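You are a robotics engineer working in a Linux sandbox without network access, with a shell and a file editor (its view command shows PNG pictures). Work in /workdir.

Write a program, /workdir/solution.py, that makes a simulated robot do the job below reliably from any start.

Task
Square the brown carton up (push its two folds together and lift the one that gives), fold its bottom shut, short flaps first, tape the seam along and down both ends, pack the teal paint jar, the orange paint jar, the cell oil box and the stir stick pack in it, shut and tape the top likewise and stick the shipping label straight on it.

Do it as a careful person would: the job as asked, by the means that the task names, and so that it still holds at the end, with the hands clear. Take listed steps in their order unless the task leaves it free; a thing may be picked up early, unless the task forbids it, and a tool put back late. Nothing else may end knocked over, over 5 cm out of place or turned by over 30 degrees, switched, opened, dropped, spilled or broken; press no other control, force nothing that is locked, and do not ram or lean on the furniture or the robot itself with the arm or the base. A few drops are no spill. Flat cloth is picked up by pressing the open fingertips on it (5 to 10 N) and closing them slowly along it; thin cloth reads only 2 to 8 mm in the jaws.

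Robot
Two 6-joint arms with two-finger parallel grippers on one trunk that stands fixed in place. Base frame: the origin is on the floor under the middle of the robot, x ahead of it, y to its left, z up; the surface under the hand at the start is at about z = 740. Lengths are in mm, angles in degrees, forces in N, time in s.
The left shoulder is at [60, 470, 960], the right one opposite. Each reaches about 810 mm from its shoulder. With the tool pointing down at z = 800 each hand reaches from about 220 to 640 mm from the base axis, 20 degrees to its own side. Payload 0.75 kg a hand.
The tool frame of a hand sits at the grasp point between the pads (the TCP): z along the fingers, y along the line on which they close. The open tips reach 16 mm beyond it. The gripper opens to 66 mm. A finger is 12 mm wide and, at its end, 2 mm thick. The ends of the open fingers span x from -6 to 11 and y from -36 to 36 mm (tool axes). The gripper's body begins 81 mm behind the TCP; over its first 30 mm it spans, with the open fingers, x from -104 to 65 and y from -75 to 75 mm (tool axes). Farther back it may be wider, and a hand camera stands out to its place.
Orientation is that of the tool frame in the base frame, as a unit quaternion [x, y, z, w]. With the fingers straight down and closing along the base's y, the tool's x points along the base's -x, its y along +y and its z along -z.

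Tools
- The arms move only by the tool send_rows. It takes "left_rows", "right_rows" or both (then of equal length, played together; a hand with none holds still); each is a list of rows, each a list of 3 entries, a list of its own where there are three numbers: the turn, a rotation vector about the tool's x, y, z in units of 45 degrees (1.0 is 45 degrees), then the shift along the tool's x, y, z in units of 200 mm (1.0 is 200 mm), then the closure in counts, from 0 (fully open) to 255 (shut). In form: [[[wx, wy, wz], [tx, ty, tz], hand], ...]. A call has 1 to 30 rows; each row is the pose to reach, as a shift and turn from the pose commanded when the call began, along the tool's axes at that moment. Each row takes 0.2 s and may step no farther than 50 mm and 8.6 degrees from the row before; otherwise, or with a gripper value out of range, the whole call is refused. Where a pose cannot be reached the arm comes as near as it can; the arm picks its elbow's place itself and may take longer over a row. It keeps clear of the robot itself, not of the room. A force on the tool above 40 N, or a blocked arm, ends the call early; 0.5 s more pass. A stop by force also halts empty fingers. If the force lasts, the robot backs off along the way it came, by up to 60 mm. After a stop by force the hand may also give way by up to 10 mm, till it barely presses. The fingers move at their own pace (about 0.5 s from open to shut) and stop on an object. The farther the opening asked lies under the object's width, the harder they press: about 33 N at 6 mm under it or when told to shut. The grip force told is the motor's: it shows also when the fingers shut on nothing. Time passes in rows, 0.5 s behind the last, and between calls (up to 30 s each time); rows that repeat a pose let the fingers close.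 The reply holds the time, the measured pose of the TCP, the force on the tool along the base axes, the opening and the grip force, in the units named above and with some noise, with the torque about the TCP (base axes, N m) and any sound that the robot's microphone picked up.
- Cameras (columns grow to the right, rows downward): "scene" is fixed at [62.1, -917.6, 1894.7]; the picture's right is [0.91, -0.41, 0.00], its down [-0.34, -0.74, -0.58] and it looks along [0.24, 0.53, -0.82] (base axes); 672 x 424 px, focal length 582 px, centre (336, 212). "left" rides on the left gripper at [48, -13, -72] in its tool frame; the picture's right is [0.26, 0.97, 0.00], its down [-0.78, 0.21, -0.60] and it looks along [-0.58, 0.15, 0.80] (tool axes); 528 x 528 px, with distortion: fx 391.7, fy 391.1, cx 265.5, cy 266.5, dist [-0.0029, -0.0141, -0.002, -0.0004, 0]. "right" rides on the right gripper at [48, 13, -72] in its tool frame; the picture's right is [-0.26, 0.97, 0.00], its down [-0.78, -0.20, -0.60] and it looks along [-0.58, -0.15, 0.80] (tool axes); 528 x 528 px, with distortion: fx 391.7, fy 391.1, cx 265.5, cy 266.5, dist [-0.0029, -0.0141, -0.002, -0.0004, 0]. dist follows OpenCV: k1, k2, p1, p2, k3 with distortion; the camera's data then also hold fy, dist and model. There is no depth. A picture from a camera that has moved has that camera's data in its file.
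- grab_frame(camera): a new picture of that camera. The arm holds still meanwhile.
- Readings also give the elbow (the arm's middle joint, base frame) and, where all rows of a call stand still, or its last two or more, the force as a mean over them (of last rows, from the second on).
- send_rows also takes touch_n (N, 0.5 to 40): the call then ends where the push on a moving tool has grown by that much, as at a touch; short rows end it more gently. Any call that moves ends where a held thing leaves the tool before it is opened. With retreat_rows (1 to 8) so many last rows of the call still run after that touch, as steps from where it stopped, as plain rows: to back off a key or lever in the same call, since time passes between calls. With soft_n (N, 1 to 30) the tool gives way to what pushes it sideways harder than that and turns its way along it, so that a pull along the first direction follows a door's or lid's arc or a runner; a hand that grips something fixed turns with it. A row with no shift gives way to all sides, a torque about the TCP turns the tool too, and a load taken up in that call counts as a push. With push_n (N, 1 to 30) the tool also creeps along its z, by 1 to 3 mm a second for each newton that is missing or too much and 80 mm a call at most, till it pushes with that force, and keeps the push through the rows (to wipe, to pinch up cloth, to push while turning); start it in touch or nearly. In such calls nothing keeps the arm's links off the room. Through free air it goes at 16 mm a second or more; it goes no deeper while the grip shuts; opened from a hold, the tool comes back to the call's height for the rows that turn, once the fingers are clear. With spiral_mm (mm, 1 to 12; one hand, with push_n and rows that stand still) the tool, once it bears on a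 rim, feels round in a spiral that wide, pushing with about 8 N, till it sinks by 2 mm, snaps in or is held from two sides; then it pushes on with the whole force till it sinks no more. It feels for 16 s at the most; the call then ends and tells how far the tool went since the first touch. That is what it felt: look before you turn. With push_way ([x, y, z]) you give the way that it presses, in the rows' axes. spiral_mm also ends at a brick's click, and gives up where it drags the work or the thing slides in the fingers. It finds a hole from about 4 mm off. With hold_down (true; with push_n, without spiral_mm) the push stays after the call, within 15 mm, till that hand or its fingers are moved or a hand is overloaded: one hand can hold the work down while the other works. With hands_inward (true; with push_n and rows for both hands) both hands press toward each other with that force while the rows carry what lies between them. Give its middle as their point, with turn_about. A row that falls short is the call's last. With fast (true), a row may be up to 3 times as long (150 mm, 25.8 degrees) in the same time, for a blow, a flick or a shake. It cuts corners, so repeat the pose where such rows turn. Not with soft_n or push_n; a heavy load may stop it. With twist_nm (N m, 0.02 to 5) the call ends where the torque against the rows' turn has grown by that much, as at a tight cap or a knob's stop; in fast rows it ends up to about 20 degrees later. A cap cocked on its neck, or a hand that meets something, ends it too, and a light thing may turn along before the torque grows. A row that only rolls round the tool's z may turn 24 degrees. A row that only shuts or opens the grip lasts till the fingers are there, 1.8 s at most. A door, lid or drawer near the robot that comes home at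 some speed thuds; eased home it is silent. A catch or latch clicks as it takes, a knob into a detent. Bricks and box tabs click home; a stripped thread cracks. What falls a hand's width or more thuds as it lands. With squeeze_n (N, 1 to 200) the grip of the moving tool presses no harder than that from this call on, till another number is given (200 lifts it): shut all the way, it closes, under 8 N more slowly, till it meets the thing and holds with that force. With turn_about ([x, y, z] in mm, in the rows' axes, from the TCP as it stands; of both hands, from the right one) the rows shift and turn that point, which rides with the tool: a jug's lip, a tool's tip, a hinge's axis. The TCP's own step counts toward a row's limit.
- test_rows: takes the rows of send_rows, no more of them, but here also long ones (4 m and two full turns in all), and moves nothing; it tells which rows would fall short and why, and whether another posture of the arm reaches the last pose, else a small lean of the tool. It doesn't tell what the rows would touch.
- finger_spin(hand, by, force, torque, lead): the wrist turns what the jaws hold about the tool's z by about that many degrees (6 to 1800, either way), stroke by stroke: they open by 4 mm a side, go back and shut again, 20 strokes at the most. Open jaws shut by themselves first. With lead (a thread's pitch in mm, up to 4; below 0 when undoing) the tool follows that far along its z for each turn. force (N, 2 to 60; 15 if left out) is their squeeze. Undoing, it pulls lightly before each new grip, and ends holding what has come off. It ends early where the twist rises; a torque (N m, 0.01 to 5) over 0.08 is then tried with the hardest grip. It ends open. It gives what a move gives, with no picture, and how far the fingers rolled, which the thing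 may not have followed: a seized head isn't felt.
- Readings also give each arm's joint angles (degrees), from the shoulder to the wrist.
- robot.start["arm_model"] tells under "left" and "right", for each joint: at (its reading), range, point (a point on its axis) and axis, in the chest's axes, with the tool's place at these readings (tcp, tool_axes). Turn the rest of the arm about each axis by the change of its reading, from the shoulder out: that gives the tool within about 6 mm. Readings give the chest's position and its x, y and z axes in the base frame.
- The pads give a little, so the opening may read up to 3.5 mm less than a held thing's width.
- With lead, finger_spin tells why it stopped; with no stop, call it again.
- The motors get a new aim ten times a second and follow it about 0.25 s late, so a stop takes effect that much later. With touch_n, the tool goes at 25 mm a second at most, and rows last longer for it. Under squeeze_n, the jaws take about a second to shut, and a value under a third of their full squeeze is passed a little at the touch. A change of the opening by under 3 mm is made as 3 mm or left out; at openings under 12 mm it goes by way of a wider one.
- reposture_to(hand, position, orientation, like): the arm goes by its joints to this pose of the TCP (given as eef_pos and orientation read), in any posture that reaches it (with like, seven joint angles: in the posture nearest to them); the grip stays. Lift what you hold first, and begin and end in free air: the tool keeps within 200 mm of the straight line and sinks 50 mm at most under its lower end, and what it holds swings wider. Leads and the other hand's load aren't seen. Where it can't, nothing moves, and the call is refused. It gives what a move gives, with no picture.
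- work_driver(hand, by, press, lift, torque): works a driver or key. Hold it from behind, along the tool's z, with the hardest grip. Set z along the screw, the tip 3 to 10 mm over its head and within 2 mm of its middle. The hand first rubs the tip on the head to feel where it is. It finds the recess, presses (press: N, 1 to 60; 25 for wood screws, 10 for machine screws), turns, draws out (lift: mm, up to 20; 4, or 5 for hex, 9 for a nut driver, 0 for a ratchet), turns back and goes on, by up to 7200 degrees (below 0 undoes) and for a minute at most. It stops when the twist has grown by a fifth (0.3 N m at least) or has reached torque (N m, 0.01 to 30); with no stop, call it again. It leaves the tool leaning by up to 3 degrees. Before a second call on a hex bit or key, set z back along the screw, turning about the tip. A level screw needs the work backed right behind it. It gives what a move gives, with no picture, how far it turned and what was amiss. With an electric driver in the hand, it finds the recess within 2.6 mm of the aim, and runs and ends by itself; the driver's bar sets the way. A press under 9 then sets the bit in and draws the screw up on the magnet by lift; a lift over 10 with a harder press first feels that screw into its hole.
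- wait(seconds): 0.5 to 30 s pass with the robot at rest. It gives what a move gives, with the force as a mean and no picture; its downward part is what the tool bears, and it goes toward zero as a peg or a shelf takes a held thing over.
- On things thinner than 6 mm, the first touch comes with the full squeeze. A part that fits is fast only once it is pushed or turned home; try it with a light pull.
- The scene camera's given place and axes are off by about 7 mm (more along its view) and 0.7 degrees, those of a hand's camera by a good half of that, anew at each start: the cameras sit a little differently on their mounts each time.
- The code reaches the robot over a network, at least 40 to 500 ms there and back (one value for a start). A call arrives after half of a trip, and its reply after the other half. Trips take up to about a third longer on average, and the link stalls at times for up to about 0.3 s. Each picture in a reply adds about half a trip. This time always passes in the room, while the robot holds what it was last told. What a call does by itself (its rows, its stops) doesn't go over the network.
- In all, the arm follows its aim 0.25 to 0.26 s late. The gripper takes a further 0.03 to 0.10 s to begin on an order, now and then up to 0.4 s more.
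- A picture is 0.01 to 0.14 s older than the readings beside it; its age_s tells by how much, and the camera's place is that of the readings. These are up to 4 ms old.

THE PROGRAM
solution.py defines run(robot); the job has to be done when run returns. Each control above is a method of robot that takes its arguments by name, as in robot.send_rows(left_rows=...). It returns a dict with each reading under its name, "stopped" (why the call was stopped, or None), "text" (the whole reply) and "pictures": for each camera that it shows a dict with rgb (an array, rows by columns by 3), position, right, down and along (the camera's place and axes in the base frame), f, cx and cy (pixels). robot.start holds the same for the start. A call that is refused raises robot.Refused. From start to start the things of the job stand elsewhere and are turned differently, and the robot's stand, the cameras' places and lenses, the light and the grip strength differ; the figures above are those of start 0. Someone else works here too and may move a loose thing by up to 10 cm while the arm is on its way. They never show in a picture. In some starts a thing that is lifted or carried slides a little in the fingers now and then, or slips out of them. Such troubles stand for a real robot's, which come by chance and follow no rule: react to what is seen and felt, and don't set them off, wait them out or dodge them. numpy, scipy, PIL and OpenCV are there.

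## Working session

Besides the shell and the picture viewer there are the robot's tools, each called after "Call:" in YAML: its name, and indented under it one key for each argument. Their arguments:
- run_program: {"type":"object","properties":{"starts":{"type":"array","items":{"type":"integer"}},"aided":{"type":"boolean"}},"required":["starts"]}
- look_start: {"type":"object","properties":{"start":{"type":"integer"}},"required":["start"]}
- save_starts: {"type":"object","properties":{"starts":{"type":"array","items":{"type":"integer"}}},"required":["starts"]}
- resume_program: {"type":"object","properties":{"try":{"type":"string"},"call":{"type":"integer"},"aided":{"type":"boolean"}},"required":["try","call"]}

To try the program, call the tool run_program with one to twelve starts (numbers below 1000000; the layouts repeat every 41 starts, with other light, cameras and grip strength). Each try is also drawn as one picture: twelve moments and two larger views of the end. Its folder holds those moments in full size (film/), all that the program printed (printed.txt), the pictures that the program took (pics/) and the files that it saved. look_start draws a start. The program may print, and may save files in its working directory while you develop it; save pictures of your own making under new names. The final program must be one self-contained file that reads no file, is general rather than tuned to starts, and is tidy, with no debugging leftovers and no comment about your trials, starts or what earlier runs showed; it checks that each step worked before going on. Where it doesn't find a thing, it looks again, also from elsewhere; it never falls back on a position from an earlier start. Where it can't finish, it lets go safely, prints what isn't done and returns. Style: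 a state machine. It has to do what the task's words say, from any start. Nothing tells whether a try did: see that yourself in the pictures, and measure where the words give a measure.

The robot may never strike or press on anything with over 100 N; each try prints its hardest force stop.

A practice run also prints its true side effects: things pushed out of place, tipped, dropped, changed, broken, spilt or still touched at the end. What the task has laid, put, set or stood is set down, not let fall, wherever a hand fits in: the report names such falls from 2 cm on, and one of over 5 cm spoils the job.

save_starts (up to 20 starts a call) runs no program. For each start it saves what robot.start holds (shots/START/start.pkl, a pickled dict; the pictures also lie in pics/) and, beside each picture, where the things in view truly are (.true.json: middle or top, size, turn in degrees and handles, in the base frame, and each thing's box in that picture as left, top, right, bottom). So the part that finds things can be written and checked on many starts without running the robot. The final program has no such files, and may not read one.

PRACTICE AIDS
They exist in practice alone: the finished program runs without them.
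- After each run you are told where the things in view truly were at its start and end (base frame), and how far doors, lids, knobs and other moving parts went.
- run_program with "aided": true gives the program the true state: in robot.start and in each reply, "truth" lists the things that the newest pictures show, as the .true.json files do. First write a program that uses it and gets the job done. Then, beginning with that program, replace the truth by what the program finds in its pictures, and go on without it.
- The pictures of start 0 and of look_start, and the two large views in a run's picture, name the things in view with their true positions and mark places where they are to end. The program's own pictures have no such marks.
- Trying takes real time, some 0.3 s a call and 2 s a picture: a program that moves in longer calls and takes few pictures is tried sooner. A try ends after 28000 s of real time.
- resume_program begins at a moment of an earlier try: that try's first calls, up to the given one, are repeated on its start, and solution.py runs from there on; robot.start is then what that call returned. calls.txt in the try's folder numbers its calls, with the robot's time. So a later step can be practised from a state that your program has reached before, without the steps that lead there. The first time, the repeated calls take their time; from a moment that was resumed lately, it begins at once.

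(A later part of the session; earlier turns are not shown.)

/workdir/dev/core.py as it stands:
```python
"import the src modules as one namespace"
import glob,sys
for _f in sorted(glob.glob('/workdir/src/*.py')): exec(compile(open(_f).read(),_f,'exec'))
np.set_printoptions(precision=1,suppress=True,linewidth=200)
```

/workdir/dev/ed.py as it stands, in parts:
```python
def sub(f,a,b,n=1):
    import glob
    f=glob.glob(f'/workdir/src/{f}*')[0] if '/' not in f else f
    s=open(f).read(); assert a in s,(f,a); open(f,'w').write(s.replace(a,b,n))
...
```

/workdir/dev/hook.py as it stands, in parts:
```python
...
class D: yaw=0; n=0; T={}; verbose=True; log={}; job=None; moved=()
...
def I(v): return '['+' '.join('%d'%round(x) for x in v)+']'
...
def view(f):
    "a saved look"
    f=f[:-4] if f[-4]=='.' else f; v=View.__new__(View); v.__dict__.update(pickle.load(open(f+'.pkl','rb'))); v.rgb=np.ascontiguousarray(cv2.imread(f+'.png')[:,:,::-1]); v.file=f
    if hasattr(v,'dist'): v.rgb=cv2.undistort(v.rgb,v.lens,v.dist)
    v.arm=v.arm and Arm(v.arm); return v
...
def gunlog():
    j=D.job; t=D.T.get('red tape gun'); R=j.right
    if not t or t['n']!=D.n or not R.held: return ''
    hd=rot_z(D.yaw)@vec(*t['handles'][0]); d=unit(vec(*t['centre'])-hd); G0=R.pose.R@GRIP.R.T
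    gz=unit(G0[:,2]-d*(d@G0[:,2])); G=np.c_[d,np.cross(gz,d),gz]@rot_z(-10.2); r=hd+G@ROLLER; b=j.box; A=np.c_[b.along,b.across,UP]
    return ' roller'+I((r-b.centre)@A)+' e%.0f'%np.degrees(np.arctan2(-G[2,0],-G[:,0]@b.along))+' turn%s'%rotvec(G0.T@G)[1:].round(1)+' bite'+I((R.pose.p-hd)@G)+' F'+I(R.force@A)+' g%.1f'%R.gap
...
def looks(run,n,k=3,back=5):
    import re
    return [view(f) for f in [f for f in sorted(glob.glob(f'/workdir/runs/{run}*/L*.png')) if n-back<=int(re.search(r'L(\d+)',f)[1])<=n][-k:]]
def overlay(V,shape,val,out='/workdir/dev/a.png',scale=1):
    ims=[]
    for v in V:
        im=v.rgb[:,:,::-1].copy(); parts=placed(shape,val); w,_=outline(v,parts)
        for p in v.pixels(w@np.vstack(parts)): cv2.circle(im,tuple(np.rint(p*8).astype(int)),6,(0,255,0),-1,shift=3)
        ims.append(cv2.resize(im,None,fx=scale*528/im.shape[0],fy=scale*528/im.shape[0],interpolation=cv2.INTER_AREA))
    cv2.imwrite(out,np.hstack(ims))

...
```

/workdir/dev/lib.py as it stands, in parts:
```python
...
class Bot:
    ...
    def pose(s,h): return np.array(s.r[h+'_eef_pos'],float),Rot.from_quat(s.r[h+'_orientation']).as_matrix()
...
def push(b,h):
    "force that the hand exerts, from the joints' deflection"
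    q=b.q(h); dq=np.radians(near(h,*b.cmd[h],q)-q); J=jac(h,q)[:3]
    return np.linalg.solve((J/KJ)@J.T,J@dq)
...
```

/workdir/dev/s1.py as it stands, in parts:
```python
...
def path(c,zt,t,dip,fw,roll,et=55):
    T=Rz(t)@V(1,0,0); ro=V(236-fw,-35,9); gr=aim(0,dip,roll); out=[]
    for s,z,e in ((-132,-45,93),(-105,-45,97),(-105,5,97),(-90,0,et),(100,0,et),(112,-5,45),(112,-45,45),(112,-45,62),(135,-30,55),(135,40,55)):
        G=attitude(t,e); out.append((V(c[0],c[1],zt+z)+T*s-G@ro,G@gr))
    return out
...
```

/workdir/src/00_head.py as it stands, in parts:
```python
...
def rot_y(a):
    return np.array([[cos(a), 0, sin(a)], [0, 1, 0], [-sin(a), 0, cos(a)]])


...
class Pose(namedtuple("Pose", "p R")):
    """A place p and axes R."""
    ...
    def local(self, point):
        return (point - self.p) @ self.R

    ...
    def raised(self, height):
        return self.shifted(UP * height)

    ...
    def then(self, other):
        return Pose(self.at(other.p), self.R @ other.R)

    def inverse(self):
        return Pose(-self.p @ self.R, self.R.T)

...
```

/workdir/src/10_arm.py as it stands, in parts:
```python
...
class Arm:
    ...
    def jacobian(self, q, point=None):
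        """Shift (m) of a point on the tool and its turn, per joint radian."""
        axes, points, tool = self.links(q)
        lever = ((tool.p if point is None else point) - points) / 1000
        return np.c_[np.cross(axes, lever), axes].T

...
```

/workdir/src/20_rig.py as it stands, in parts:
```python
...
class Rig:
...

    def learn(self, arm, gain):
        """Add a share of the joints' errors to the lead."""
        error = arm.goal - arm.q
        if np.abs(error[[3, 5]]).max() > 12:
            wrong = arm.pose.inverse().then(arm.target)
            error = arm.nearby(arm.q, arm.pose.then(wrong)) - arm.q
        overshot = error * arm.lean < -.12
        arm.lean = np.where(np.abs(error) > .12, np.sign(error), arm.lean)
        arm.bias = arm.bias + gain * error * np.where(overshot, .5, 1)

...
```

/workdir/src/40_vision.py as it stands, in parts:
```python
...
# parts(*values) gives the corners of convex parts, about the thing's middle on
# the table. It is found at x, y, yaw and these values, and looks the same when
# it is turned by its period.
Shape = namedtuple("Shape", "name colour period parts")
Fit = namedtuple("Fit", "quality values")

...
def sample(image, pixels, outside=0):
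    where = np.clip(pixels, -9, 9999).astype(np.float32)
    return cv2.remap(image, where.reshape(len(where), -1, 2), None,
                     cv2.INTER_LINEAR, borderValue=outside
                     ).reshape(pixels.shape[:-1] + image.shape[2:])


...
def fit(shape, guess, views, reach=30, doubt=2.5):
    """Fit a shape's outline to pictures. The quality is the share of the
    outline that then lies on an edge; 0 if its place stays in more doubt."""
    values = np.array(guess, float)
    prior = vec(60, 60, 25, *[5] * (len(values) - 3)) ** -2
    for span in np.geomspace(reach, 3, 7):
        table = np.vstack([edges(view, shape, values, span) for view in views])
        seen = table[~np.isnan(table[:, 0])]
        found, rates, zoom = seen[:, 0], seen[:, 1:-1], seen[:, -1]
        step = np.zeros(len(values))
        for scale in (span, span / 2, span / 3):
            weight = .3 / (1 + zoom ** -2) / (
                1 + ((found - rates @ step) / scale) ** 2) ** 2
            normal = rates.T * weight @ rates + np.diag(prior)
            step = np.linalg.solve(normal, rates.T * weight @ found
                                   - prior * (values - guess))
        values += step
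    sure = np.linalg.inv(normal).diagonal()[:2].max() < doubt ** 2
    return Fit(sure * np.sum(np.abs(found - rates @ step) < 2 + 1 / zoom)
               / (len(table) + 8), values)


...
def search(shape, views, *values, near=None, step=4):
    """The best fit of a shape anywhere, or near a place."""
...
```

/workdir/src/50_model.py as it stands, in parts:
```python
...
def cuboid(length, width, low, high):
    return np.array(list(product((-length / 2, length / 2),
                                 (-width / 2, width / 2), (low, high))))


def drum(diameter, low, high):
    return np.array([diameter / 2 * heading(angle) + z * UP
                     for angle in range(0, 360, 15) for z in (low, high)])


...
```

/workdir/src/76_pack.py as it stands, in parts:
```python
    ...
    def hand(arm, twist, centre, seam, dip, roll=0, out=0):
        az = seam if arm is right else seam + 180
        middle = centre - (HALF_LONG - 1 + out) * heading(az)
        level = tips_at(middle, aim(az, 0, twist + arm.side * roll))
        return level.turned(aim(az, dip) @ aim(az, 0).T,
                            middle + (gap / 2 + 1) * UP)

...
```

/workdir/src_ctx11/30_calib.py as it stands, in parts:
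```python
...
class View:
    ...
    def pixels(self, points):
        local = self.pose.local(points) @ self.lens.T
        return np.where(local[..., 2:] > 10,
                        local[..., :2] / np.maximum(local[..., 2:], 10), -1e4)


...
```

```bash
cd /workdir && cat src/70_erect.py src/72_flaps.py; cat dev/g.py dev/g.sh dev/s.sh dev/l.sh; ls runs | tail -20
```

```text
# ---------------------------------------------------------------- erecting

PUSH_LINE = -18         # off the flat carton's middle, away from the label feeder


def stand_for(job, top):
    """Where the carton stands to be packed and have its short flaps folded."""
    return Box(job.spot[0] - 10, STAND_Y, 95, top)


def spot_for(job):
    """Where the carton stands to be shut, taped and labelled."""
    return Box(*job.spot[:2], SEAM, job.box.top)


def approach(fold, outward, axes):
    return [tips_at(fold + 10 * outward + up * UP, axes) for up in (100, 0)]


def blocking_ways(left, values):
    """The left hand's options to hold against the flat carton's left fold."""
    flat = frame(values)
    fold, (along, deep, _) = flat.at((-FLAT_HALF[0], PUSH_LINE, 2.5)), flat.R.T
    radial = azimuth(fold - left.shoulder)
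    return [approach(fold, -along, axes)
            + [tips_at(fold + 70 * along + 150 * UP, turn(-28 * deep) @ axes)]
            for share in (0, .25)
            for axes in [aim(values[2] + share * (radial - values[2]), 64, -90)]]


def open_carton(job):
    """Push the two folds together and lift the right one, which gives."""
    rig, left, right = job.rig, job.left, job.right
    values = job.seen[FLAT.name]
    flat, yaw = frame(values), values[2]
    u, deep, _ = flat.R.T
    giving = flat.at((FLAT_HALF[0], PUSH_LINE, 8.5))
    left.grip = right.grip = SHUT
    blocking = job.enter(left, *blocking_ways(left, values))
    pushing = job.enter(right, *[
        approach(giving, u, axes) + [tips_at(giving - 150 * u + 140 * UP, axes)]
        for roll in (0, 180) for dip in (88, 78)
        for axes in [turn(24 * deep) @ aim(yaw + 90, dip, roll)]])
    job.confirm(FLAT, left, right, None)

    def press(pose, force, **options):
        rig.move(left.target, pose, push={left: force * u, right: -force * u},
                 **options)
        return norm(left.tips - right.tips)

    def gives(left_up, right_up):
        """The tips must bear at the height of the creases to get a lever."""
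        ready = blocking[1].raised(left_up), pushing[1].raised(right_up)
        rig.move(*ready, mm=25)
        rig.settle(left, right, within=1, tries=2)
        touching = ready[1].shifted(-13 * u)
        rig.move(ready[0].shifted(13 * u), touching, mm=6, relax=False)
        span = press(touching, 9)
        for force, lift in ((14, 10), (18, 22), (22, 36), (25, 48), (27, 62)):
            if press(touching.raised(lift), force) < span - 5.5:
                return force * (right.tips[2] > TABLE + 25)
        press(touching, 9)
        return 0

    force = gives(0, 0) or gives(1.5, -2) or gives(-1.5, 1.5) or gives(0, -5)
    require(force, "the fold did not give")
    touching = pushing[1]
    hinge = left.tips + (LONG + 2) * u + UP
    holding = left.target
    below = 2

    def corners(angle, tilt):
        """Both tips at the folds, the tube opened and rolled by two angles."""
        low = hinge + (LONG + 2) * (sin(tilt) * UP - cos(tilt) * u) - UP
        high = (hinge + (SHORT * cos(angle - tilt) + 3) * u
                + (SHORT * sin(angle - tilt) - below) * UP)
        return (tips_at(low, turn(-.6 * tilt * deep) @ holding.R),
                tips_at(high, touching.R))

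    for angle, share in ((32, .45), (46, .3), (60, .25), (72, .25)):
        press(corners(angle, 0)[1], share * force, mm=12)
        out, up = (right.tips - hinge) @ np.c_[u, UP]
        if angle > 40:
            below = 2 + np.clip(np.sqrt(SHORT ** 2 - (out - 3) ** 2) - up, 0, 20)
    for angle, tilt, force in ((80, 7, 7), (92, 18, 7), (106, 29, 7),
                               (120, 38, 7), (134, 47, 8),
                               (115, 33, 5), (95, 15, 2), (80, 2, 0)):
        rig.move(*corners(angle, tilt), mm=12,
                 push={left: force * u, right: -force * u})
    back = right.target.shifted(65 * u)
    rig.move(holding.backed(15), back, mm=15)
    rig.move(blocking[0], back.raised(50))
    job.heaps = [(flat.at((-60, 0, SHORT)), 170)]
    skew = job.locate(LYING, (*values, 78), left, right, distance=480)[3]
    require(skew > 55, "the carton has sunk flat again")


def stand_carton(job):
    """Take the lying tube by its upper near flap and hang it bottom up."""
    rig, left, right = job.rig, job.left, job.right
    values = job.find_again(LYING, left, right, distance=480)
    flat, (yaw, skew) = frame(values), values[2:]
    deep = flat.R[:, 1]
    job.park(left)
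    edge = flat.at((SHORT * (cos(skew) - .5), -FLAT_HALF[1], SHORT * sin(skew) + 5))
    stand = stand_for(job, ON_FLAPS)
    hang = stand.at(0, 84, 113)

    def way(roll):
        axes = aim(yaw + 90, 32, roll)
        bite = Pose(edge + 30 * deep + 8 * UP, axes)
        return [Pose(edge - 20 * deep + 150 * UP, axes),
                Pose(edge - 20 * deep + 35 * UP, axes), bite,
                bite.raised(125), Pose(hang + vec(-100, 0, 20), aim(5, 45, roll)),
                Pose(hang + vec(-50, 0, 25), aim(5, 70, roll)),
                Pose(hang, aim(5, 96, roll))]

    right.grip = OPEN
    poses = job.enter(right, way(-90), way(90))
    job.confirm(LYING, right, None)
    rig.go(right, poses[1:3], mm=12)
    right.grip = SHUT
    rig.go(right, poses[2].raised(25), mm=8)
    check_grip(right, "carton", CARD)
    rig.go(right, poses[3], mm=15)
    check_grip(right, "carton", CARD)
    rig.go(right, poses[4:], mm=15, deg=4)
    set_down(job, stand)


def set_down(job, box):
    """Stand the carton that hangs from its far flap on a place."""
    rig, right = job.rig, job.right
    axes = min((box.aim(-90, 90, roll) for roll in (-90, 90)),
               key=lambda axes: norm(rotvec(axes.T @ right.target.R)))
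    down = tips_at(box.at(0, 77, FLAP - 29), axes)
    rig.go(right, [down.raised(15), down], mm=15)
    rig.grip(right, closure(30))
    rig.go(right, down.raised(60))
    job.stands(box)


def push_left_short(job):
    """Fold the left short flap while the right hand holds the far flap. The
    open jaws, close to the side that is held, keep the tube square."""
    rig, left, box = job.rig, job.left, job.box

    def way(roll):
        def stroke(angles, radius, n):
            return [tips_at(box.on_short(LEFT, angle, radius, n),
                            box.aim(180, 32 + angle / 11, roll))
                    for angle in angles]

        return (stroke([-55], 85, 40)
                + stroke((-20, -4, 10, 23, 36, 49, 60), 58, 40)
                + stroke([5], 58, 40)
                + stroke((5, 35, 55, 75, 93, 110, 70), 43, 0)
                + [stroke([70], 43, 0)[0].backed(80)])

    left.grip = closure(36)
    poses = job.enter(left, way(180), way(0))
    rig.reach(left, poses[1])
    rig.track(left=poses[2:8], limit=22)
    rig.go(left, poses[8:10], mm=20)
    rig.track(left=poses[10:-2], limit=22)
    rig.go(left, poses[-2:], mm=20)


def hand_over(job):
    """The left hand takes the near flap; the right one lets its flap go."""
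    rig, left, right, box = job.rig, job.left, job.right, job.box
    vice = job.enter(left, *[
        [pose.backed(70), pose] for roll in (180, 0)
        for pose in [tips_at(box.at(77, -77, 42), box.aim(180, 27, roll))]])
    rig.settle(left)
    rig.go(left, vice[1], mm=14)
    rig.grip(left, SHUT)
    check_grip(left, "flap", CARD)
    rig.grip(right, closure(30))
    rig.go(right, Pose(right.target.p + 72 * UP - 8 * box.across,
                       turn(8 * box.along) @ right.target.R))


def inside(box, end, inset, h, n=14, lean=0):
    """The pose with the fingertips so far from an end wall, between the long
    flaps, and leaning toward that wall."""
    return tips_at(box.at(end * (LONG / 2 - inset), n, h),
                   turn(lean * end * box.across) @ box.aim(-90, 80))


def push_right_short(job):
    rig, left, right, box = job.rig, job.left, job.right, job.box

    def stroke(angles, n):
        return [tips_at(box.on_short(RIGHT, angle, 58, n), box.aim(-90, 80))
                for angle in angles]

    right.grip = SHUT
    job.enter(right, [inside(box, RIGHT, -35, 100, -50),
                      inside(box, RIGHT, -30, 50, -50),
                      inside(box, LEFT, 12, -45, lean=14)])
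    rig.reach(right, inside(box, RIGHT, -28, 52, -50))
    rig.track([left.target], stroke((-5, 15, 33, 50, 60), -50))
    rig.go(right, stroke([5], -50) + stroke([5], 14), mm=20)
    rig.track([left.target], stroke((35, 55, 75), 14))


def crease(job, end):
    """Press a short flap deep into the carton, so that it stays flat."""
    rig, left, right, box = job.rig, job.left, job.right, job.box
    rig.go(right, inside(box, end, 36, 0), mm=15)
    rig.track([left.target], [inside(box, end, inset, h, lean=14) for inset, h in (
        (34, -17), (28, -29), (20, -37), (13, -41), (8, -42), (5, -42), (5, -42))],
        limit=25)
    inset = LONG / 2 - end * (right.tips - box.centre) @ box.along
    rig.go(right, [inside(box, end, 36, -25), inside(box, end, 55, 55)], mm=20)
    require(inset < 17, "a short flap does not go in far enough")


def fold_shorts(job):
    """Fold both short flaps while a long flap is held, and take the carton to
    the place where it is taped."""
    rig, right = job.rig, job.right
    place_box(job, stand_for(job, job.box.top), 40, 14)
    take_flap(job, FAR)
    push_left_short(job)
    hand_over(job)
    job.flaps = max(job.flaps, (0, 0, 55, 0))
    job.find_box(right)
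    push_right_short(job)
    job.flaps = SHORTS_DOWN
    crease(job, RIGHT)
    rig.go(right, inside(job.box, LEFT, 36, 55))
    crease(job, LEFT)
    rig.go(right, inside(job.box, RIGHT, 80, 100))
    take_flap(job, NEAR, check=False)
    leave_vice(job)
    carry(job, spot_for(job))


def take_flap(job, side, check=True):
    rig, right, box = job.rig, job.right, job.box
    right.grip = closure(40)
    pinch = job.enter(right, *[
        [tips_at(box.at(0, 77 * side, FLAP + up), box.aim(-90, 90, roll))
         for up in (20, -50)] for roll in (90, -90)])
    rig.settle(right)
    if check:
        job.confirm_box(job.left)
    rig.go(right, pinch[1], mm=15)
    rig.grip(right, SHUT)
    check_grip(right, "flap", CARD)


def leave_vice(job):
    rig, left = job.rig, job.left
    rig.grip(left, closure(30))
    rig.go(left, [left.target.backed(55), left.target.backed(75).raised(50)])
    job.park(left)


def carry(job, box):
    """Move the carton to a place by the flap in the right hand, and let go."""
    rig, right, old = job.rig, job.right, job.box
    lift = 22 if box.top == ON_FLAPS else 0
    start = right.target.raised(lift)
    way = [start.turned(rot_z(share * (box.seam - old.seam)), old.centre)
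           .shifted(share * (box.centre - old.centre))
           for share in np.linspace(0, 1, 5)]
    rig.go(right, way, mm=14, deg=5)
    rig.reach(right, way[-1].raised(-.85 * lift), mm=12)
    rig.grip(right, closure(30))
    rig.go(right, right.target.raised(75))
    job.stands(box)


def place_box(job, place, mm, deg):
    """See that the carton stands at a place. Returns its flaps' angles."""
    for _ in range(4):
        flaps, box = job.find_box(), job.box
        if norm(box.centre - place.centre) < mm and abs(box.seam - place.seam) < deg:
            return flaps
        if flaps[0] < 20:
            take_flap(job, NEAR)
            carry(job, place)
        else:
            slide_box(job, place)
    raise Trouble("the carton cannot be brought to its place")


def fold_longs(job):
    """Fold the far long flap against the right hand, then the near one while
    the left hand bears down on the far one."""
    place_box(job, spot_for(job), 25, 8)
    rig, left, right, box = job.rig, job.left, job.right, job.box

    def stroke(side, axes):
        poses = [tips_at(box.on_long(side, angle, radius, 10), axes)
                 for angle, radius in ((-28, 56), (42, 63), (58, 55), (88, 50))]
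        return [poses[0].backed(70), *poses, poses[-1].backed(100)]

    def fold(arm, side, poses):
        """Push level until the crease has yielded, and only then down."""
        rig.go(arm, poses[2], mm=10, push={arm: -4.5 * side * box.across})
        rig.settle(arm, within=8, tries=5, gain=.5)
        require(arm.lag < 12, "a long flap does not give")
        rig.go(arm, poses[3:-1], mm=7, push={arm: -10 * UP})

    left.grip = right.grip = SHUT
    near = job.enter(right, *[stroke(NEAR, box.aim(az, 50, roll))
                              for az in (-60, -90) for roll in (0, 180)])
    far = job.enter(left, *[stroke(FAR, box.aim(az, 49, roll))
                            for az in (115, 135, 150) for roll in (-90, 90)])
    job.confirm_box(left, right)
    rig.move(far[1], near[1], mm=20)
    rig.go(right, tips_at(box.on_long(NEAR, 8, 36, 10), near[0].R), mm=10)
    rig.settle(left, right)
    fold(left, FAR, far)
    rig.move(far[-2], push={left: -20 * UP - 4 * box.across})
    rig.go(right, near[1], mm=10)
    fold(right, NEAR, near)
    rig.move(far[-2], push={left: -10 * UP})
    rig.move(far[-1], near[-1], mm=15)
    job.flaps = SPRUNG
    require(min(job.find_box()) > 35, "a long flap has not stayed down")


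"g.py RUN FROM TO: gun pose per call"
from hook import *
run,a,b=sys.argv[1],int(sys.argv[2]),int(sys.argv[3]); H={}
for l in open(f'/workdir/runs/{run}/log.txt'):
    if l.startswith('    heard'): H[int(l.split()[1])]=('rip' if 'rip' in l else '')+(' SNAP' if 'snap' in l else '')
for n,k,v in load(f'/workdir/runs/{run}/states.bin'):
    if a<=n<=b:
        D.job,D.n,D.T,_=pickle.loads(v); j=D.job; B=j.box; A=np.c_[B.along,B.across,UP]; R=j.right; t=D.T.get('inside')
        print(n,gunlog().replace(' bite',' b').replace('turn','t').replace('roller','r'),'e'+I((R.pose.at(R.pusher)-R.target.at(R.pusher))@A),angles(True).split(' in')[0].split()[-1],'box'+I((vec(*t['top'])-B.centre)@A[:,:2]) if t['n']==n else '',H.get(n,''))
#!/bin/bash
cd /workdir/dev
f(){ python3 g.py $@ | awk '{ if ($0 ~ /r\[/) print}' | sed 's/ b\[[^]]*\]//; s/ F\[[^]]*\]//; s/ [BT]:[^ ]*//; s/ g2[0-9.]*//; s/ box\[[^]]*\]//' | tr -s ' ' | awk -F'[][]' '{split($2,a," ")} (a[1]-p)^2+(a[3]-q)^2>9||/rip|SNAP/{print} {p=a[1];q=a[3]}' | cut -c1-60; }
paste -d'|' <(f $1 $2 $3) <([ -n "$4" ] && f $4 $5 $6) <([ -n "$7" ] && f $7 $8 $9)
#!/bin/bash
# brief log of the runs given (default: last batch)
cd /workdir/runs; R=${1:-$(ls | tail -1 | cut -d_ -f1)}
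for d in $(ls -d ${R}* ); do echo "## $d"; grep -v '^#' $d/log.txt | grep -v "heard.*rip" | grep -E "${G:-.}" | tail -${N:-200} | cut -c1-${W:-170}; done
#!/bin/bash
# per-call lines: l.sh RUN FROM TO
d=$(ls -d /workdir/runs/$1* | head -1); grep '^#' $d/log.txt | awk -F'[# ]' -v a=$2 -v b=$3 '$2>=a&&$2<=b' | if [ -z "$A" ]; then sed 's/ W[0-9-].*//'; else cat; fi | cut -c1-${W:-150}
110_start46
111_start46
112_start46
113_start46
114_start46
115_start46
116_start46
117_start46
118_start46
119_start102
119_start106
119_start112
119_start115
119_start82
119_start83
119_start86
119_start89
119_start92
119_start95
120_start115
```

```bash
cd /workdir && G='== |gun |TROUBLE' W=150 dev/s.sh 119_start83 | grep -A7 -E "tape (bottom|top)" | head -50; G='== |gun |TROUBLE' W=150 dev/s.sh 119_start102 | grep -A17 -E "tape (bottom|top)" | head -30
```

```text
== tape bottom @255
   gun 298  roller[-58 4 11] e66 turn[-0.6  1.6] bite[39 2 0] F[-3 -5 0] g21.7 W88 B:91,92,90,90
   gun 316  roller[122 0 -73] e42 turn[-1.6 -6. ] bite[38 1 -1] F[7 0 0] g23.4 W88 B:91,92,90,90
== turn over @336
== pack teal jar @364
== pack orange jar @411
== pack cell oil @458
! TROUBLE 477 pack cell oil: stopped in row 6 (left hand): the held thing left the tool; the commanded pose is now the measured one ['76:180', '76:141
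--
== tape top @686
   gun 730  roller[-59 14 8] e65 turn[1.2 1.9] bite[36 2 4] F[-2 -6 0] g21.7 W88 B:-,89,-,- T:93,95,90,90
   gun 747  roller[121 12 -73] e41 turn[ 1.3 -5.7] bite[35 1 2] F[9 1 0] g23.4 W88 B:-,89,-,- T:93,95,90,90
! TROUBLE 766 tape top: the tape does not reach down both ends ['74:144', '00:24']
== tape top @770
   gun 812  roller[-57 5 8] e66 turn[-0.3  1.2] bite[38 2 1] F[-3 -6 1] g21.7 W88 T:93,-,90,90
   gun 830  roller[123 -1 -73] e42 turn[-1.8 -6.5] bite[37 2 -1] F[7 0 0] g23.4 W88 T:93,-,90,90
== stick label @848
== press label @885
== restore board @919
== tape bottom @279
   gun 326  roller[-53 -2 10] e68 turn[-0.5  0.8] bite[40 -3 -4] F[0 10 4] g21.8 W88 B:92,94,90,90
   gun 344  roller[117 1 -67] e41 turn[-0.2 -5.6] bite[38 -5 -6] F[7 0 0] g23.0 W88 B:92,94,90,90
! TROUBLE 365 tape bottom: the tape does not reach down both ends ['74:144', '00:24']
== tape bottom @369
   gun 414  roller[-49 -3 10] e68 turn[-0.6  0.7] bite[42 -3 -4] F[0 8 -1] g21.8 W88 B:92,94,90,90 T:0,-,-,2
   gun 431  roller[103 3 4] e24 turn[-2.9  6.6] bite[42 -2 -7] F[22 1 22] g23.0 W88 B:92,94,90,90 T:-,-,-,4
! TROUBLE 434 tape bottom: stopped in row 7 (right hand): the arm was blocked; the commanded pose is now the measured one ['74:134', '74:117', '74:66'
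== tape bottom @449
   gun 507  roller[-53 -5 11] e67 turn[-1.3  1.3] bite[40 -3 -6] F[-1 9 1] g21.8 W88 B:91,94,90,90 T:0,-,-,1
   gun 525  roller[119 -6 -69] e42 turn[-1.7 -6.3] bite[37 -5 -8] F[8 0 0] g23.0 W88 B:91,94,90,90 T:-,-,-,1
! TROUBLE 546 tape bottom: the tape does not reach down both ends ['74:144', '00:24']
```

```bash
cd /workdir/dev && python3 g.py 119_start83 286 320 | cut -c1-130; python3 g.py 119_start102 314 347 | cut -c1-130
```

```text
286  r[-134 2 -65] e93 t[-1.1  0.7] b[41 2 2] F[-7 10 -1] g21.7 e[2 -2 -2] B:91,92,90,90 box[2 4] 
287  r[-135 5 -64] e93 t[-0.7  0.6] b[41 2 2] F[-5 8 -4] g21.7 e[1 0 -1] B:91,92,90,90 box[2 4] 
288  r[-120 6 -66] e93 t[-0.4  1.2] b[40 2 1] F[-8 12 -2] g21.7 e[-1 0 -1] B:91,92,90,90 box[2 4] 
289  r[-118 4 -63] e92 t[-1.3  6.9] b[40 2 2] F[-1 -8 -8] g23.1 e[0 1 -2] B:91,92,90,90 box[2 4] 
290  r[-120 5 -45] e91 t[-1.   7.6] b[40 3 2] F[-6 2 -9] g23.1 e[0 0 -1] B:91,92,90,90 box[2 4] rip
291  r[-118 6 -26] e92 t[-0.7  7.1] b[40 2 2] F[-6 2 -10] g23.1 e[1 1 -1] B:91,92,90,90 box[4 4] 
292  r[-116 5 -10] e93 t[-1.   6.9] b[39 3 1] F[-5 1 -9] g23.1 e[2 1 0] B:91,92,90,90 box[4 4] rip
293  r[-123 4 -9] e92 t[-1.   1.6] b[38 3 2] F[-5 11 0] g21.7 e[-2 -1 0] B:91,92,90,90 box[2 4] 
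294  r[-121 5 7] e87 t[-0.7  1.7] b[38 2 1] F[-1 3 -10] g21.7 e[-1 0 0] B:91,92,90,90 box[2 4] 
295  r[-108 5 16] e80 t[-1.1  1.1] b[39 2 1] F[-3 9 -2] g21.7 e[0 1 0] B:91,92,90,90 box[2 4] 
296  r[-99 3 11] e74 t[-0.6  1.4] b[39 3 1] F[-2 10 2] g21.7 e[0 -2 0] B:91,92,90,90 box[2 4] 
297  r[-84 5 11] e70 t[-0.4  1.5] b[39 2 1] F[-1 10 4] g21.7 e[-2 -1 1] B:91,92,90,90 box[2 4] rip
298  r[-58 4 11] e66 t[-0.6  1.6] b[39 2 0] F[-3 -5 0] g21.7 e[-6 0 2] B:91,92,90,90 box[2 4] rip
299  r[-58 4 11] e66 t[-0.6  1.7] b[39 2 0] F[-2 -5 2] g21.7 e[-6 0 2] B:91,92,90,90 box[2 4] 
300  r[-58 4 11] e66 t[-0.5  1.8] b[39 2 0] F[-2 -5 0] g21.7 e[-5 0 2] B:91,92,90,90 box[2 4] 
301  r[-58 4 11] e66 t[-0.5  1.8] b[39 2 0] F[-3 -6 0] g21.7 e[-5 0 2] B:91,92,90,90 box[2 4] 
302  r[-59 4 10] e65 t[-0.5  2.1] b[38 2 0] F[-2 -5 0] g21.7 e[-5 0 2] B:91,92,90,90 box[2 4] 
303  r[-57 3 10] e66 t[-0.8  1.7] b[38 2 0] F[-2 -6 1] g21.7 e[-5 0 2] B:91,92,90,90 box[2 4] 
304  r[-24 5 10] e66 t[-1.   1.7] b[39 3 0] F[-2 -7 -2] g21.7 e[-2 2 2] B:91,92,90,90 box[2 4] rip
305  r[9 5 11] e64 t[-0.7  2.2] b[39 2 0] F[-4 -7 -1] g21.7 e[-2 1 2] B:91,92,90,90 box[2 4] rip
306  r[45 3 10] e63 t[-0.8  2.2] b[38 2 -1] F[-5 -7 -1] g21.7 e[-1 1 2] B:91,92,90,90 box[2 4] rip
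307  r[76 5 10] e60 t[-0.3  2.2] b[39 3 -1] F[-5 -8 -2] g22.0 e[0 1 2] B:91,92,90,90 box[2 4] rip
308  r[105 5 10] e57 t[-0.4  2.2] b[39 3 -1] F[-6 -6 -3] g22.0 e[2 2 1] B:91,92,90,90 box[2 4] rip
309  r[109 3 10] e55 t[-0.3  1. ] b[38 3 -1] F[-8 -8 -8] g21.7 e[6 -1 -2] B:91,92,90,90 box[2 4] 
310  r[122 3 9] e50 t[-0.3  1.1] b[38 2 -2] F[-9 -8 -9] g21.7 e[3 0 0] B:91,92,90,90 box[2 4] 
311  r[126 3 -12] e45 t[-0.3  1. ] b[38 3 -2] F[-10 -9 -7] g21.7 e[4 0 0] B:91,92,90,90 box[2 4] 
312  r[121 5 -13] e41 t[-0.3 -0.6] b[38 2 -2] F[-7 -8 -7] g22.0 e[5 1 0] B:91,92,90,90 box[2 4] rip
313  r[122 5 -18] e42 t[-0.7 -5.9] b[38 2 -1] F[-5 -8 -7] g23.4 e[2 2 -1] B:91,92,90,90 box[2 4] 
314  r[122 1 -33] e42 t[-1.3 -5.8] b[38 2 -2] F[7 1 -1] g23.4 e[1 1 0] B:91,92,90,90 box[2 4] rip
315  r[122 -1 -53] e42 t[-1.7 -6. ] b[37 2 -2] F[7 1 -1] g23.4 e[2 0 -1] B:91,92,90,90 box[2 4] rip
316  r[122 0 -73] e42 t[-1.6 -6. ] b[38 1 -1] F[7 0 0] g23.4 e[1 1 0] B:91,92,90,90 box[2 4] 
317  r[125 -1 -67] e52 t[-1.8 -5.9] b[38 1 -1] F[17 8 -2] g23.4 e[5 1 5] B:91,92,90,90 box[2 4] 
318  r[135 1 -65] e61 t[-1.5 -6. ] b[37 2 -1] F[18 8 4] g23.4 e[11 1 8] B:91,92,90,90 box[2 4] 
319  r[144 1 -61] e69 t[-2.3 -6. ] b[37 2 -1] F[17 7 6] g23.4 e[16 4 11] B:91,92,90,90 box[2 4] 
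320  r[-46 3 63] e71 t[-0.9 -3. ] b[37 2 0] F[2 12 2] g22.4 e[2 0 -3] B:91,92,90,90 box[2 3]  SNAP
314  r[-138 -1 -62] e93 t[-0.8  0.2] b[45 -2 -2] F[-8 13 -2] g21.8 e[1 -3 -4] B:92,94,90,90 box[0 3] 
315  r[-140 2 -59] e92 t[-0.5  0.5] b[44 -3 -3] F[-2 4 -9] g21.8 e[0 1 0] B:92,94,90,90 box[0 3] 
316  r[-121 2 -61] e94 t[-0.7 -0. ] b[44 -3 -3] F[-9 12 -2] g21.8 e[-2 1 -1] B:92,94,90,90 box[0 3] 
317  r[-122 0 -57] e92 t[-1.4  6.3] b[43 -1 -3] F[-1 -9 -8] g23.0 e[-2 2 0] B:92,94,90,90 box[0 3] 
318  r[-121 -1 -38] e92 t[-1.4  6.5] b[43 -1 -3] F[-4 -2 -9] g23.0 e[-1 1 1] B:92,94,90,90 box[2 2] rip
319  r[-120 -1 -23] e93 t[-1.5  6.6] b[43 -2 -3] F[-2 -6 -7] g23.0 e[1 0 -1] B:92,94,90,90 box[3 3] 
320  r[-117 0 -6] e93 t[-1.1  6.1] b[43 -1 -3] F[1 -10 -9] g23.0 e[2 0 -1] B:92,94,90,90 box[3 3] rip
321  r[-123 0 -6] e93 t[-0.5  1.5] b[42 -2 -3] F[-7 13 1] g21.8 e[2 -2 -1] B:92,94,90,90 box[0 3] 
322  r[-121 -1 7] e88 t[-0.7  1.1] b[42 -3 -3] F[-4 6 -5] g21.8 e[2 -1 -4] B:92,94,90,90 box[0 3] 
323  r[-112 0 19] e80 t[-0.7  1.3] b[42 -3 -3] F[-4 13 1] g21.8 e[1 0 -1] B:92,94,90,90 box[0 3] 
324  r[-102 -1 11] e74 t[-0.7  1.6] b[41 -3 -3] F[-3 13 2] g21.8 e[2 -2 -4] B:92,94,90,90 box[0 3] 
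325  r[-84 -4 10] e70 t[-0.6  1.2] b[41 -3 -4] F[-2 10 4] g21.8 e[1 -3 -3] B:92,94,90,90 box[0 3] 
326  r[-53 -2 10] e68 t[-0.5  0.8] b[40 -3 -4] F[0 10 4] g21.8 e[0 -2 -2] B:92,94,90,90 box[0 3] rip SNAP
327  r[-53 -3 10] e68 t[-0.4  0.7] b[40 -3 -5] F[0 9 4] g21.8 e[0 -3 -2] B:92,94,90,90 box[0 3] 
328  r[-53 -4 10] e67 t[-0.8  1. ] b[41 -3 -4] F[0 10 4] g21.8 e[0 -3 -2] B:92,94,90,90 box[0 3] 
329  r[-53 -3 10] e68 t[-0.4  0.7] b[40 -3 -4] F[0 11 4] g21.8 e[0 -3 -2] B:92,94,90,90 box[0 3] 
330  r[-53 -4 10] e67 t[-0.8  1. ] b[41 -3 -4] F[1 10 4] g21.8 e[0 -3 -2] B:92,94,90,90 box[0 3] 
331  r[-53 -4 10] e67 t[-0.9  1.1] b[41 -3 -4] F[0 9 3] g21.8 e[1 -3 -2] B:92,94,90,90 box[0 3] rip
332  r[-23 0 10] e68 t[-0.5  0.9] b[40 -3 -5] F[-1 -8 -4] g21.8 e[1 0 -2] B:92,94,90,90 box[0 3] rip
333  r[15 -2 10] e67 t[-0.8  0.8] b[41 -3 -5] F[-3 -8 -5] g21.8 e[3 0 -2] B:92,94,90,90 box[0 3] rip
334  r[49 -2 10] e65 t[-0.5  0.8] b[40 -3 -6] F[-4 -7 -6] g21.8 e[3 0 -2] B:92,94,90,90 box[0 3] rip
335  r[79 -2 10] e61 t[-0.4  1.4] b[41 -3 -6] F[-6 -8 -7] g21.8 e[4 -1 -2] B:92,94,90,90 box[0 3] 
336  r[110 -2 9] e59 t[-0.6  0.7] b[41 -4 -6] F[-4 -5 -6] g21.8 e[7 0 -3] B:92,94,90,90 box[0 3] 
337  r[100 2 24] e54 t[-0.8  1. ] b[40 -3 -7] F[-5 -7 -8] g21.8 e[1 5 6] B:92,94,90,90 box[0 3] 
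338  r[119 -1 18] e51 t[-0.9  0.1] b[40 -4 -7] F[-7 -8 -8] g21.8 e[0 3 5] B:92,94,90,90 box[0 3] 
339  r[120 0 -4] e44 t[-0.2  0.8] b[39 -4 -7] F[0 1 -1] g21.8 e[0 2 3] B:92,94,90,90 box[0 3] 
340  r[119 -1 -7] e41 t[-0.5 -0.8] b[39 -4 -7] F[-4 -6 -4] g21.8 e[5 2 2] B:92,94,90,90 box[0 3] 
341  r[118 3 -10] e42 t[-0.  -5.8] b[38 -5 -7] F[-2 -7 -6] g23.0 e[2 3 1] B:92,94,90,90 box[0 3] rip SNAP
342  r[117 1 -25] e41 t[-0.1 -5.5] b[39 -5 -7] F[7 0 1] g23.0 e[2 1 1] B:92,94,90,90 box[0 3] rip
343  r[117 0 -43] e41 t[-0.6 -5.3] b[38 -5 -6] F[8 0 -1] g23.0 e[2 2 1] B:92,94,90,90 box[0 3] rip
344  r[117 1 -67] e41 t[-0.2 -5.6] b[38 -5 -6] F[7 0 0] g23.0 e[1 1 0] B:92,94,90,90 box[-1 3] 
345  r[119 -2 -63] e52 t[-1.4 -5.8] b[39 -5 -6] F[14 9 -2] g22.8 e[3 2 4] B:92,94,90,90 box[-1 3]  SNAP
346  r[-53 2 68] e71 t[ 0.  -2.9] b[39 -4 -4] F[1 -2 -6] g22.0 e[1 0 -2] B:92,94,90,90 box[-1 3] 
347  r[-52 1 67] e71 t[-0.3 -3.3] b[39 -5 -4] F[1 -2 -6] g22.0 e[1 0 -2] T:0,-,-,2 box[6 12] 
```

```bash
cd /workdir && cp -r src src_ctx12 && cat dev/ed.py && cat > /tmp/e1.py <<'EOF'
import sys; sys.path.insert(0,'/workdir/dev')
from ed import *
sub('40','''# the table. It is found at x, y, yaw and these values, and looks the same when
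# it is turned by its period.
Shape = namedtuple("Shape", "name colour period parts")''','''# the table. It is found at x, y, yaw and these values, and looks the same when
# it is turned by its period. Its play is how far x, y and yaw may be off.
Shape = namedtuple("Shape", "name colour period parts play",
                   defaults=[(60, 60, 25)])''')
sub('40','prior = vec(60, 60, 25, *[5] * (len(values) - 3)) ** -2','prior = vec(*shape.play, *[5] * (len(values) - 3)) ** -2')
sub('20','''    def learn(self, arm, gain):
        """Add a share of the joints' errors to the lead."""
''','''    def learn(self, arm, gain, keep_push=False):
        """Add a share of the joints' errors to the lead. With keep_push, what
        would change the force of the push is left out."""
''')
sub('20','''        overshot = error * arm.lean < -.12
''','''        if keep_push and arm.push.any():
            load = arm.push @ arm.jacobian(arm.q, arm.pose.at(arm.pusher))[:3]
            give = COMPLIANCE * load
            error = error - give * (load @ error) / (load @ give)
        overshot = error * arm.lean < -.12
''')
EOF
python3 /tmp/e1.py; cd dev; cat > t.py <<'EOF'
from hook import *
def slipped(tilt,x,z): return Pose(GRIP.p+(x,0,z),rot_y(tilt)@GRIP.R)
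def shape(hand,d=108,c=(131,26,0),col=TAPE,play=(2,2,.01)):
    parts=[drum(d,-24,24)+c,np.vstack([drum(24,-24,24)+ROLLER,cuboid(1,1,-24,24)+(160,20,0)])]
    return Shape('tape',col,360,lambda *slip:[hand.raised(-TABLE).then(slipped(*slip).inverse()).at(p) for p in parts],play)
ims=[]
for n in (344,366):
    V=looks('120_start115',n,2,2); S=[x for x in load(f'/workdir/runs/120_start115/states.bin') if x[0]<=n][-1]; D.job,D.n,D.T,_=pickle.loads(S[2]); j=D.job; b=j.box
    r=j.right.pose.at(GRIP.local(ROLLER)); A=np.c_[b.along,b.across,UP]
    print('nominal',(r-b.centre)@A,'dshift',vec(*j.dshift,0)@A,gunlog())
    for col in (TAPE,(32,12,.5)):
      for d in (104,108,112):
        H=shape(j.right.pose,d,col=col)
        f=fit(H,np.zeros(6),V[:1],40,99); v=f.values; print(col,d,round(f.quality,2),v.round(1),((j.right.pose.at(slipped(*v[3:]).local(ROLLER))-b.centre)@A).round(1))
    overlay(V[:1],H,v,scale=1.4); a=cv2.imread('a.png'); ims+=[a[170:700,100:550]]
cv2.imwrite('a.png',np.hstack(ims))
EOF
python3 t.py
```

```text
def sub(f,a,b,n=1):
    import glob
    f=glob.glob(f'/workdir/src/{f}*')[0] if '/' not in f else f
    s=open(f).read(); assert a in s,(f,a); open(f,'w').write(s.replace(a,b,n))
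def put(f,name,text):
    "replace the top-level def/class `name` (or method 'Class.name') by text"
    import glob,ast
    f=glob.glob(f'/workdir/src/{f}*')[0] if '/' not in f else f
    s=open(f).read(); body=ast.parse(s).body
    for part in name.split('.'):
        node=[n for n in body if getattr(n,'name',None)==part][0]; body=node.body
    L=s.split('\n'); a=min([node.lineno]+[d.lineno for d in node.decorator_list])-1; b=node.end_lineno
    if not text.strip():
        while b<len(L)-1 and not L[b].strip(): b+=1
    open(f,'w').write('\n'.join(L[:a]+(text.strip('\n').split('\n') if text.strip() else [])+L[b:]))
nominal [-165.1   -2.4   46.5] dshift [ 3.6 -4.8  0. ]  roller[-169 26 51] e90 turn[4.4 0.2] bite[42 -4 8] F[-2 3 -8] g21.8
(32, 12, 0.62) 104 0.58 [ 1.   0.8  0.  -4.2  6.2  8.3] [-165.2   20.    53.2]
(32, 12, 0.62) 108 0.59 [ 1.   0.8  0.  -4.4  6.2  7.9] [-165.2   20.2   53.2]
(32, 12, 0.62) 112 0.58 [ 1.   0.7  0.  -4.5  6.2  7.7] [-165.2   20.3   53.2]
(32, 12, 0.5) 104 0.65 [ 1.1  1.1  0.  -3.4  5.7  9.7] [-165.2   18.7   52.6]
(32, 12, 0.5) 108 0.67 [ 1.   1.   0.  -3.6  5.8  9.4] [-165.2   18.9   52.7]
(32, 12, 0.5) 112 0.65 [ 1.1  0.9  0.  -3.7  5.8  8.9] [-165.2   19.1   52.7]
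nominal [-165.6   -0.6   49.5] dshift [ 3.6 -4.8  0. ]  roller[-170 -4 54] e90 turn[-2.2  0.1] bite[43 -4 -2] F[-2 3 -6] g21.8
(32, 12, 0.62) 104 0.6 [0.2 0.  0.  2.9 5.5 0.5] [-165.6   -9.8   55.6]
(32, 12, 0.62) 108 0.6 [ 0.2 -0.   0.   2.8  5.5  0.2] [-165.6   -9.6   55.6]
(32, 12, 0.62) 112 0.6 [ 0.3 -0.1  0.   2.8  5.5  0.3] [-165.6   -9.6   55.6]
(32, 12, 0.5) 104 0.7 [-0.1  0.2  0.   2.8  5.   0.2] [-165.6   -9.7   55.1]
(32, 12, 0.5) 108 0.71 [0.  0.1 0.  2.9 5.  0.3] [-165.6   -9.8   55.1]
(32, 12, 0.5) 112 0.69 [0.1 0.1 0.  2.8 5.  0.2] [-165.6   -9.7   55.1]
```

View /workdir/dev/a.png

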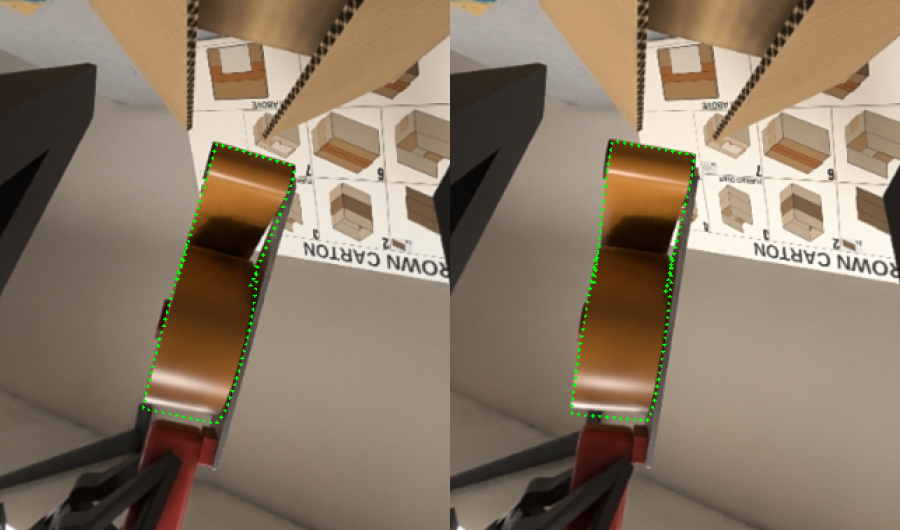

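```bash
cd /workdir/dev; cat > t.py <<'EOF'
from hook import *
import re
def ratio(view,box,s,h,w=6):
    c=sample(view.rgb,view.pixels(np.array([[box.at(s,m+n,h) for n in range(-w,w+1,2)] for m in (0,-50,50)]))).mean(1)+1
    r=c[:,0]/c[:,1]; return r[0]/max(r[1:])
tiles=[]
for d in sorted(glob.glob('/workdir/runs/119*')):
    S=load(d+'/states.bin'); F=sorted(glob.glob(d+'/L*.pkl'),key=lambda f:int(re.search(r'L(\d+)',f)[1]))
    for f in F:
        p=pickle.load(open(f,'rb'))
        if not (p['state'] or '').startswith('tape') or not p['arm']: continue
        n=int(re.search(r'L(\d+)',f)[1]); j=pickle.loads([x for x in S if x[0]<=n][-1][2])[0]; b=j.box; v=view(f); end=1 if p['arm']=='left' else -1
        if abs(norm(v.pose.p-b.at(end*HALF_LONG,0,0))-280)>12 or j.flaps!=ALL_DOWN: continue
        print(d[-3:],n,p['arm'][0],'wall',I([100*ratio(v,b,end*HALF_LONG,h) for h in (-45,-35,-25,-15,-8)]),'top',I([100*ratio(v,b,s,0) for s in range(-96,97,16)]))
        s,nn=np.meshgrid(np.arange(-190,190,1.5),np.arange(-80,80,1.5))
        pts=b.centre+np.clip(s,-HALF_LONG,HALF_LONG)[...,None]*b.along+nn[...,None]*b.across-np.maximum(0,abs(s)-HALF_LONG)[...,None]*UP
        im=sample(v.rgb,v.pixels(pts))[:,:,::-1].copy(); cv2.putText(im,f'{d[-3:]} {n}',(90,14),0,.45,(255,255,255)); tiles.append(im)
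while len(tiles)%6: tiles.append(tiles[0]*0)
cv2.imwrite('a.png',np.vstack([np.hstack(tiles[i:i+6]) for i in range(0,len(tiles),6)]))
EOF
python3 t.py
```

```text
102 363 l wall [121 120 121 123 125] top [99 100 122 121 119 118 115 113 112 112 99 100 100]
102 365 r wall [110 111 112 112 112] top [99 99 123 124 124 123 124 125 124 121 99 99 102]
102 544 l wall [119 121 122 124 124] top [125 124 122 121 121 119 116 115 112 112 112 114 117]
102 546 r wall [112 111 111 112 111] top [124 123 123 124 125 124 124 124 126 125 126 126 133]
106 389 l wall [119 117 120 123 122] top [124 123 121 120 118 118 116 112 111 110 113 114 117]
106 391 r wall [117 117 117 118 119] top [124 124 125 124 125 125 125 126 126 125 126 126 127]
106 792 l wall [99 98 99 96 100] top [86 100 99 99 99 99 135 98 120 100 100 92 77]
106 910 l wall [114 114 115 100 100] top [126 124 123 124 121 120 118 117 115 113 110 109 98]
106 912 r wall [116 117 117 118 118] top [123 124 125 126 126 126 126 126 126 127 127 127 99]
112 420 l wall [126 125 126 125 125] top [126 121 120 120 117 114 112 111 111 112 114 117 119]
112 422 r wall [111 111 111 112 116] top [123 125 125 125 125 125 125 125 126 125 126 125 129]
112 503 l wall [125 126 124 126 124] top [127 122 121 119 118 115 113 111 110 112 114 116 118]
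112 505 r wall [111 111 112 111 115] top [124 124 124 125 124 125 125 125 126 126 126 126 124]
112 598 l wall [124 124 125 125 126] top [126 122 121 120 118 116 114 111 110 111 113 115 117]
112 600 r wall [111 111 112 112 116] top [124 124 124 124 125 125 125 126 126 126 126 124 126]
115 401 l wall [98 98 98 99 98] top [124 122 122 120 118 117 114 111 99 99 99 99 100]
115 483 l wall [120 122 121 124 126] top [123 122 121 120 119 117 115 113 111 111 112 114 118]
115 485 r wall [116 118 116 118 119] top [123 123 124 124 125 125 124 125 126 126 126 126 130]
115 938 l wall [99 98 99 99 97] top [89 99 100 100 101 100 88 141 119 100 100 101 83]
115 1020 l wall [99 99 98 99 97] top [88 99 100 100 101 101 79 125 119 100 100 101 83]
t83 335 l wall [120 121 120 121 123] top [124 123 122 121 119 116 113 111 109 109 111 114 117]
t83 337 r wall [115 116 116 117 118] top [123 123 124 124 125 126 126 126 127 126 126 127 127]
t83 766 l wall [108 111 110 114 116] top [127 125 123 121 120 119 118 116 113 111 108 108 111]
t83 847 l wall [111 112 115 116 119] top [128 125 124 122 122 121 118 116 114 112 109 108 111]
t83 849 r wall [117 117 117 118 119] top [122 123 125 126 125 126 126 126 125 127 126 126 128]
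t89 319 l wall [124 124 123 124 126] top [100 99 121 120 119 117 114 112 110 110 100 99 99]
t89 321 r wall [115 114 116 116 116] top [100 99 124 125 125 125 126 125 125 125 99 99 102]
```

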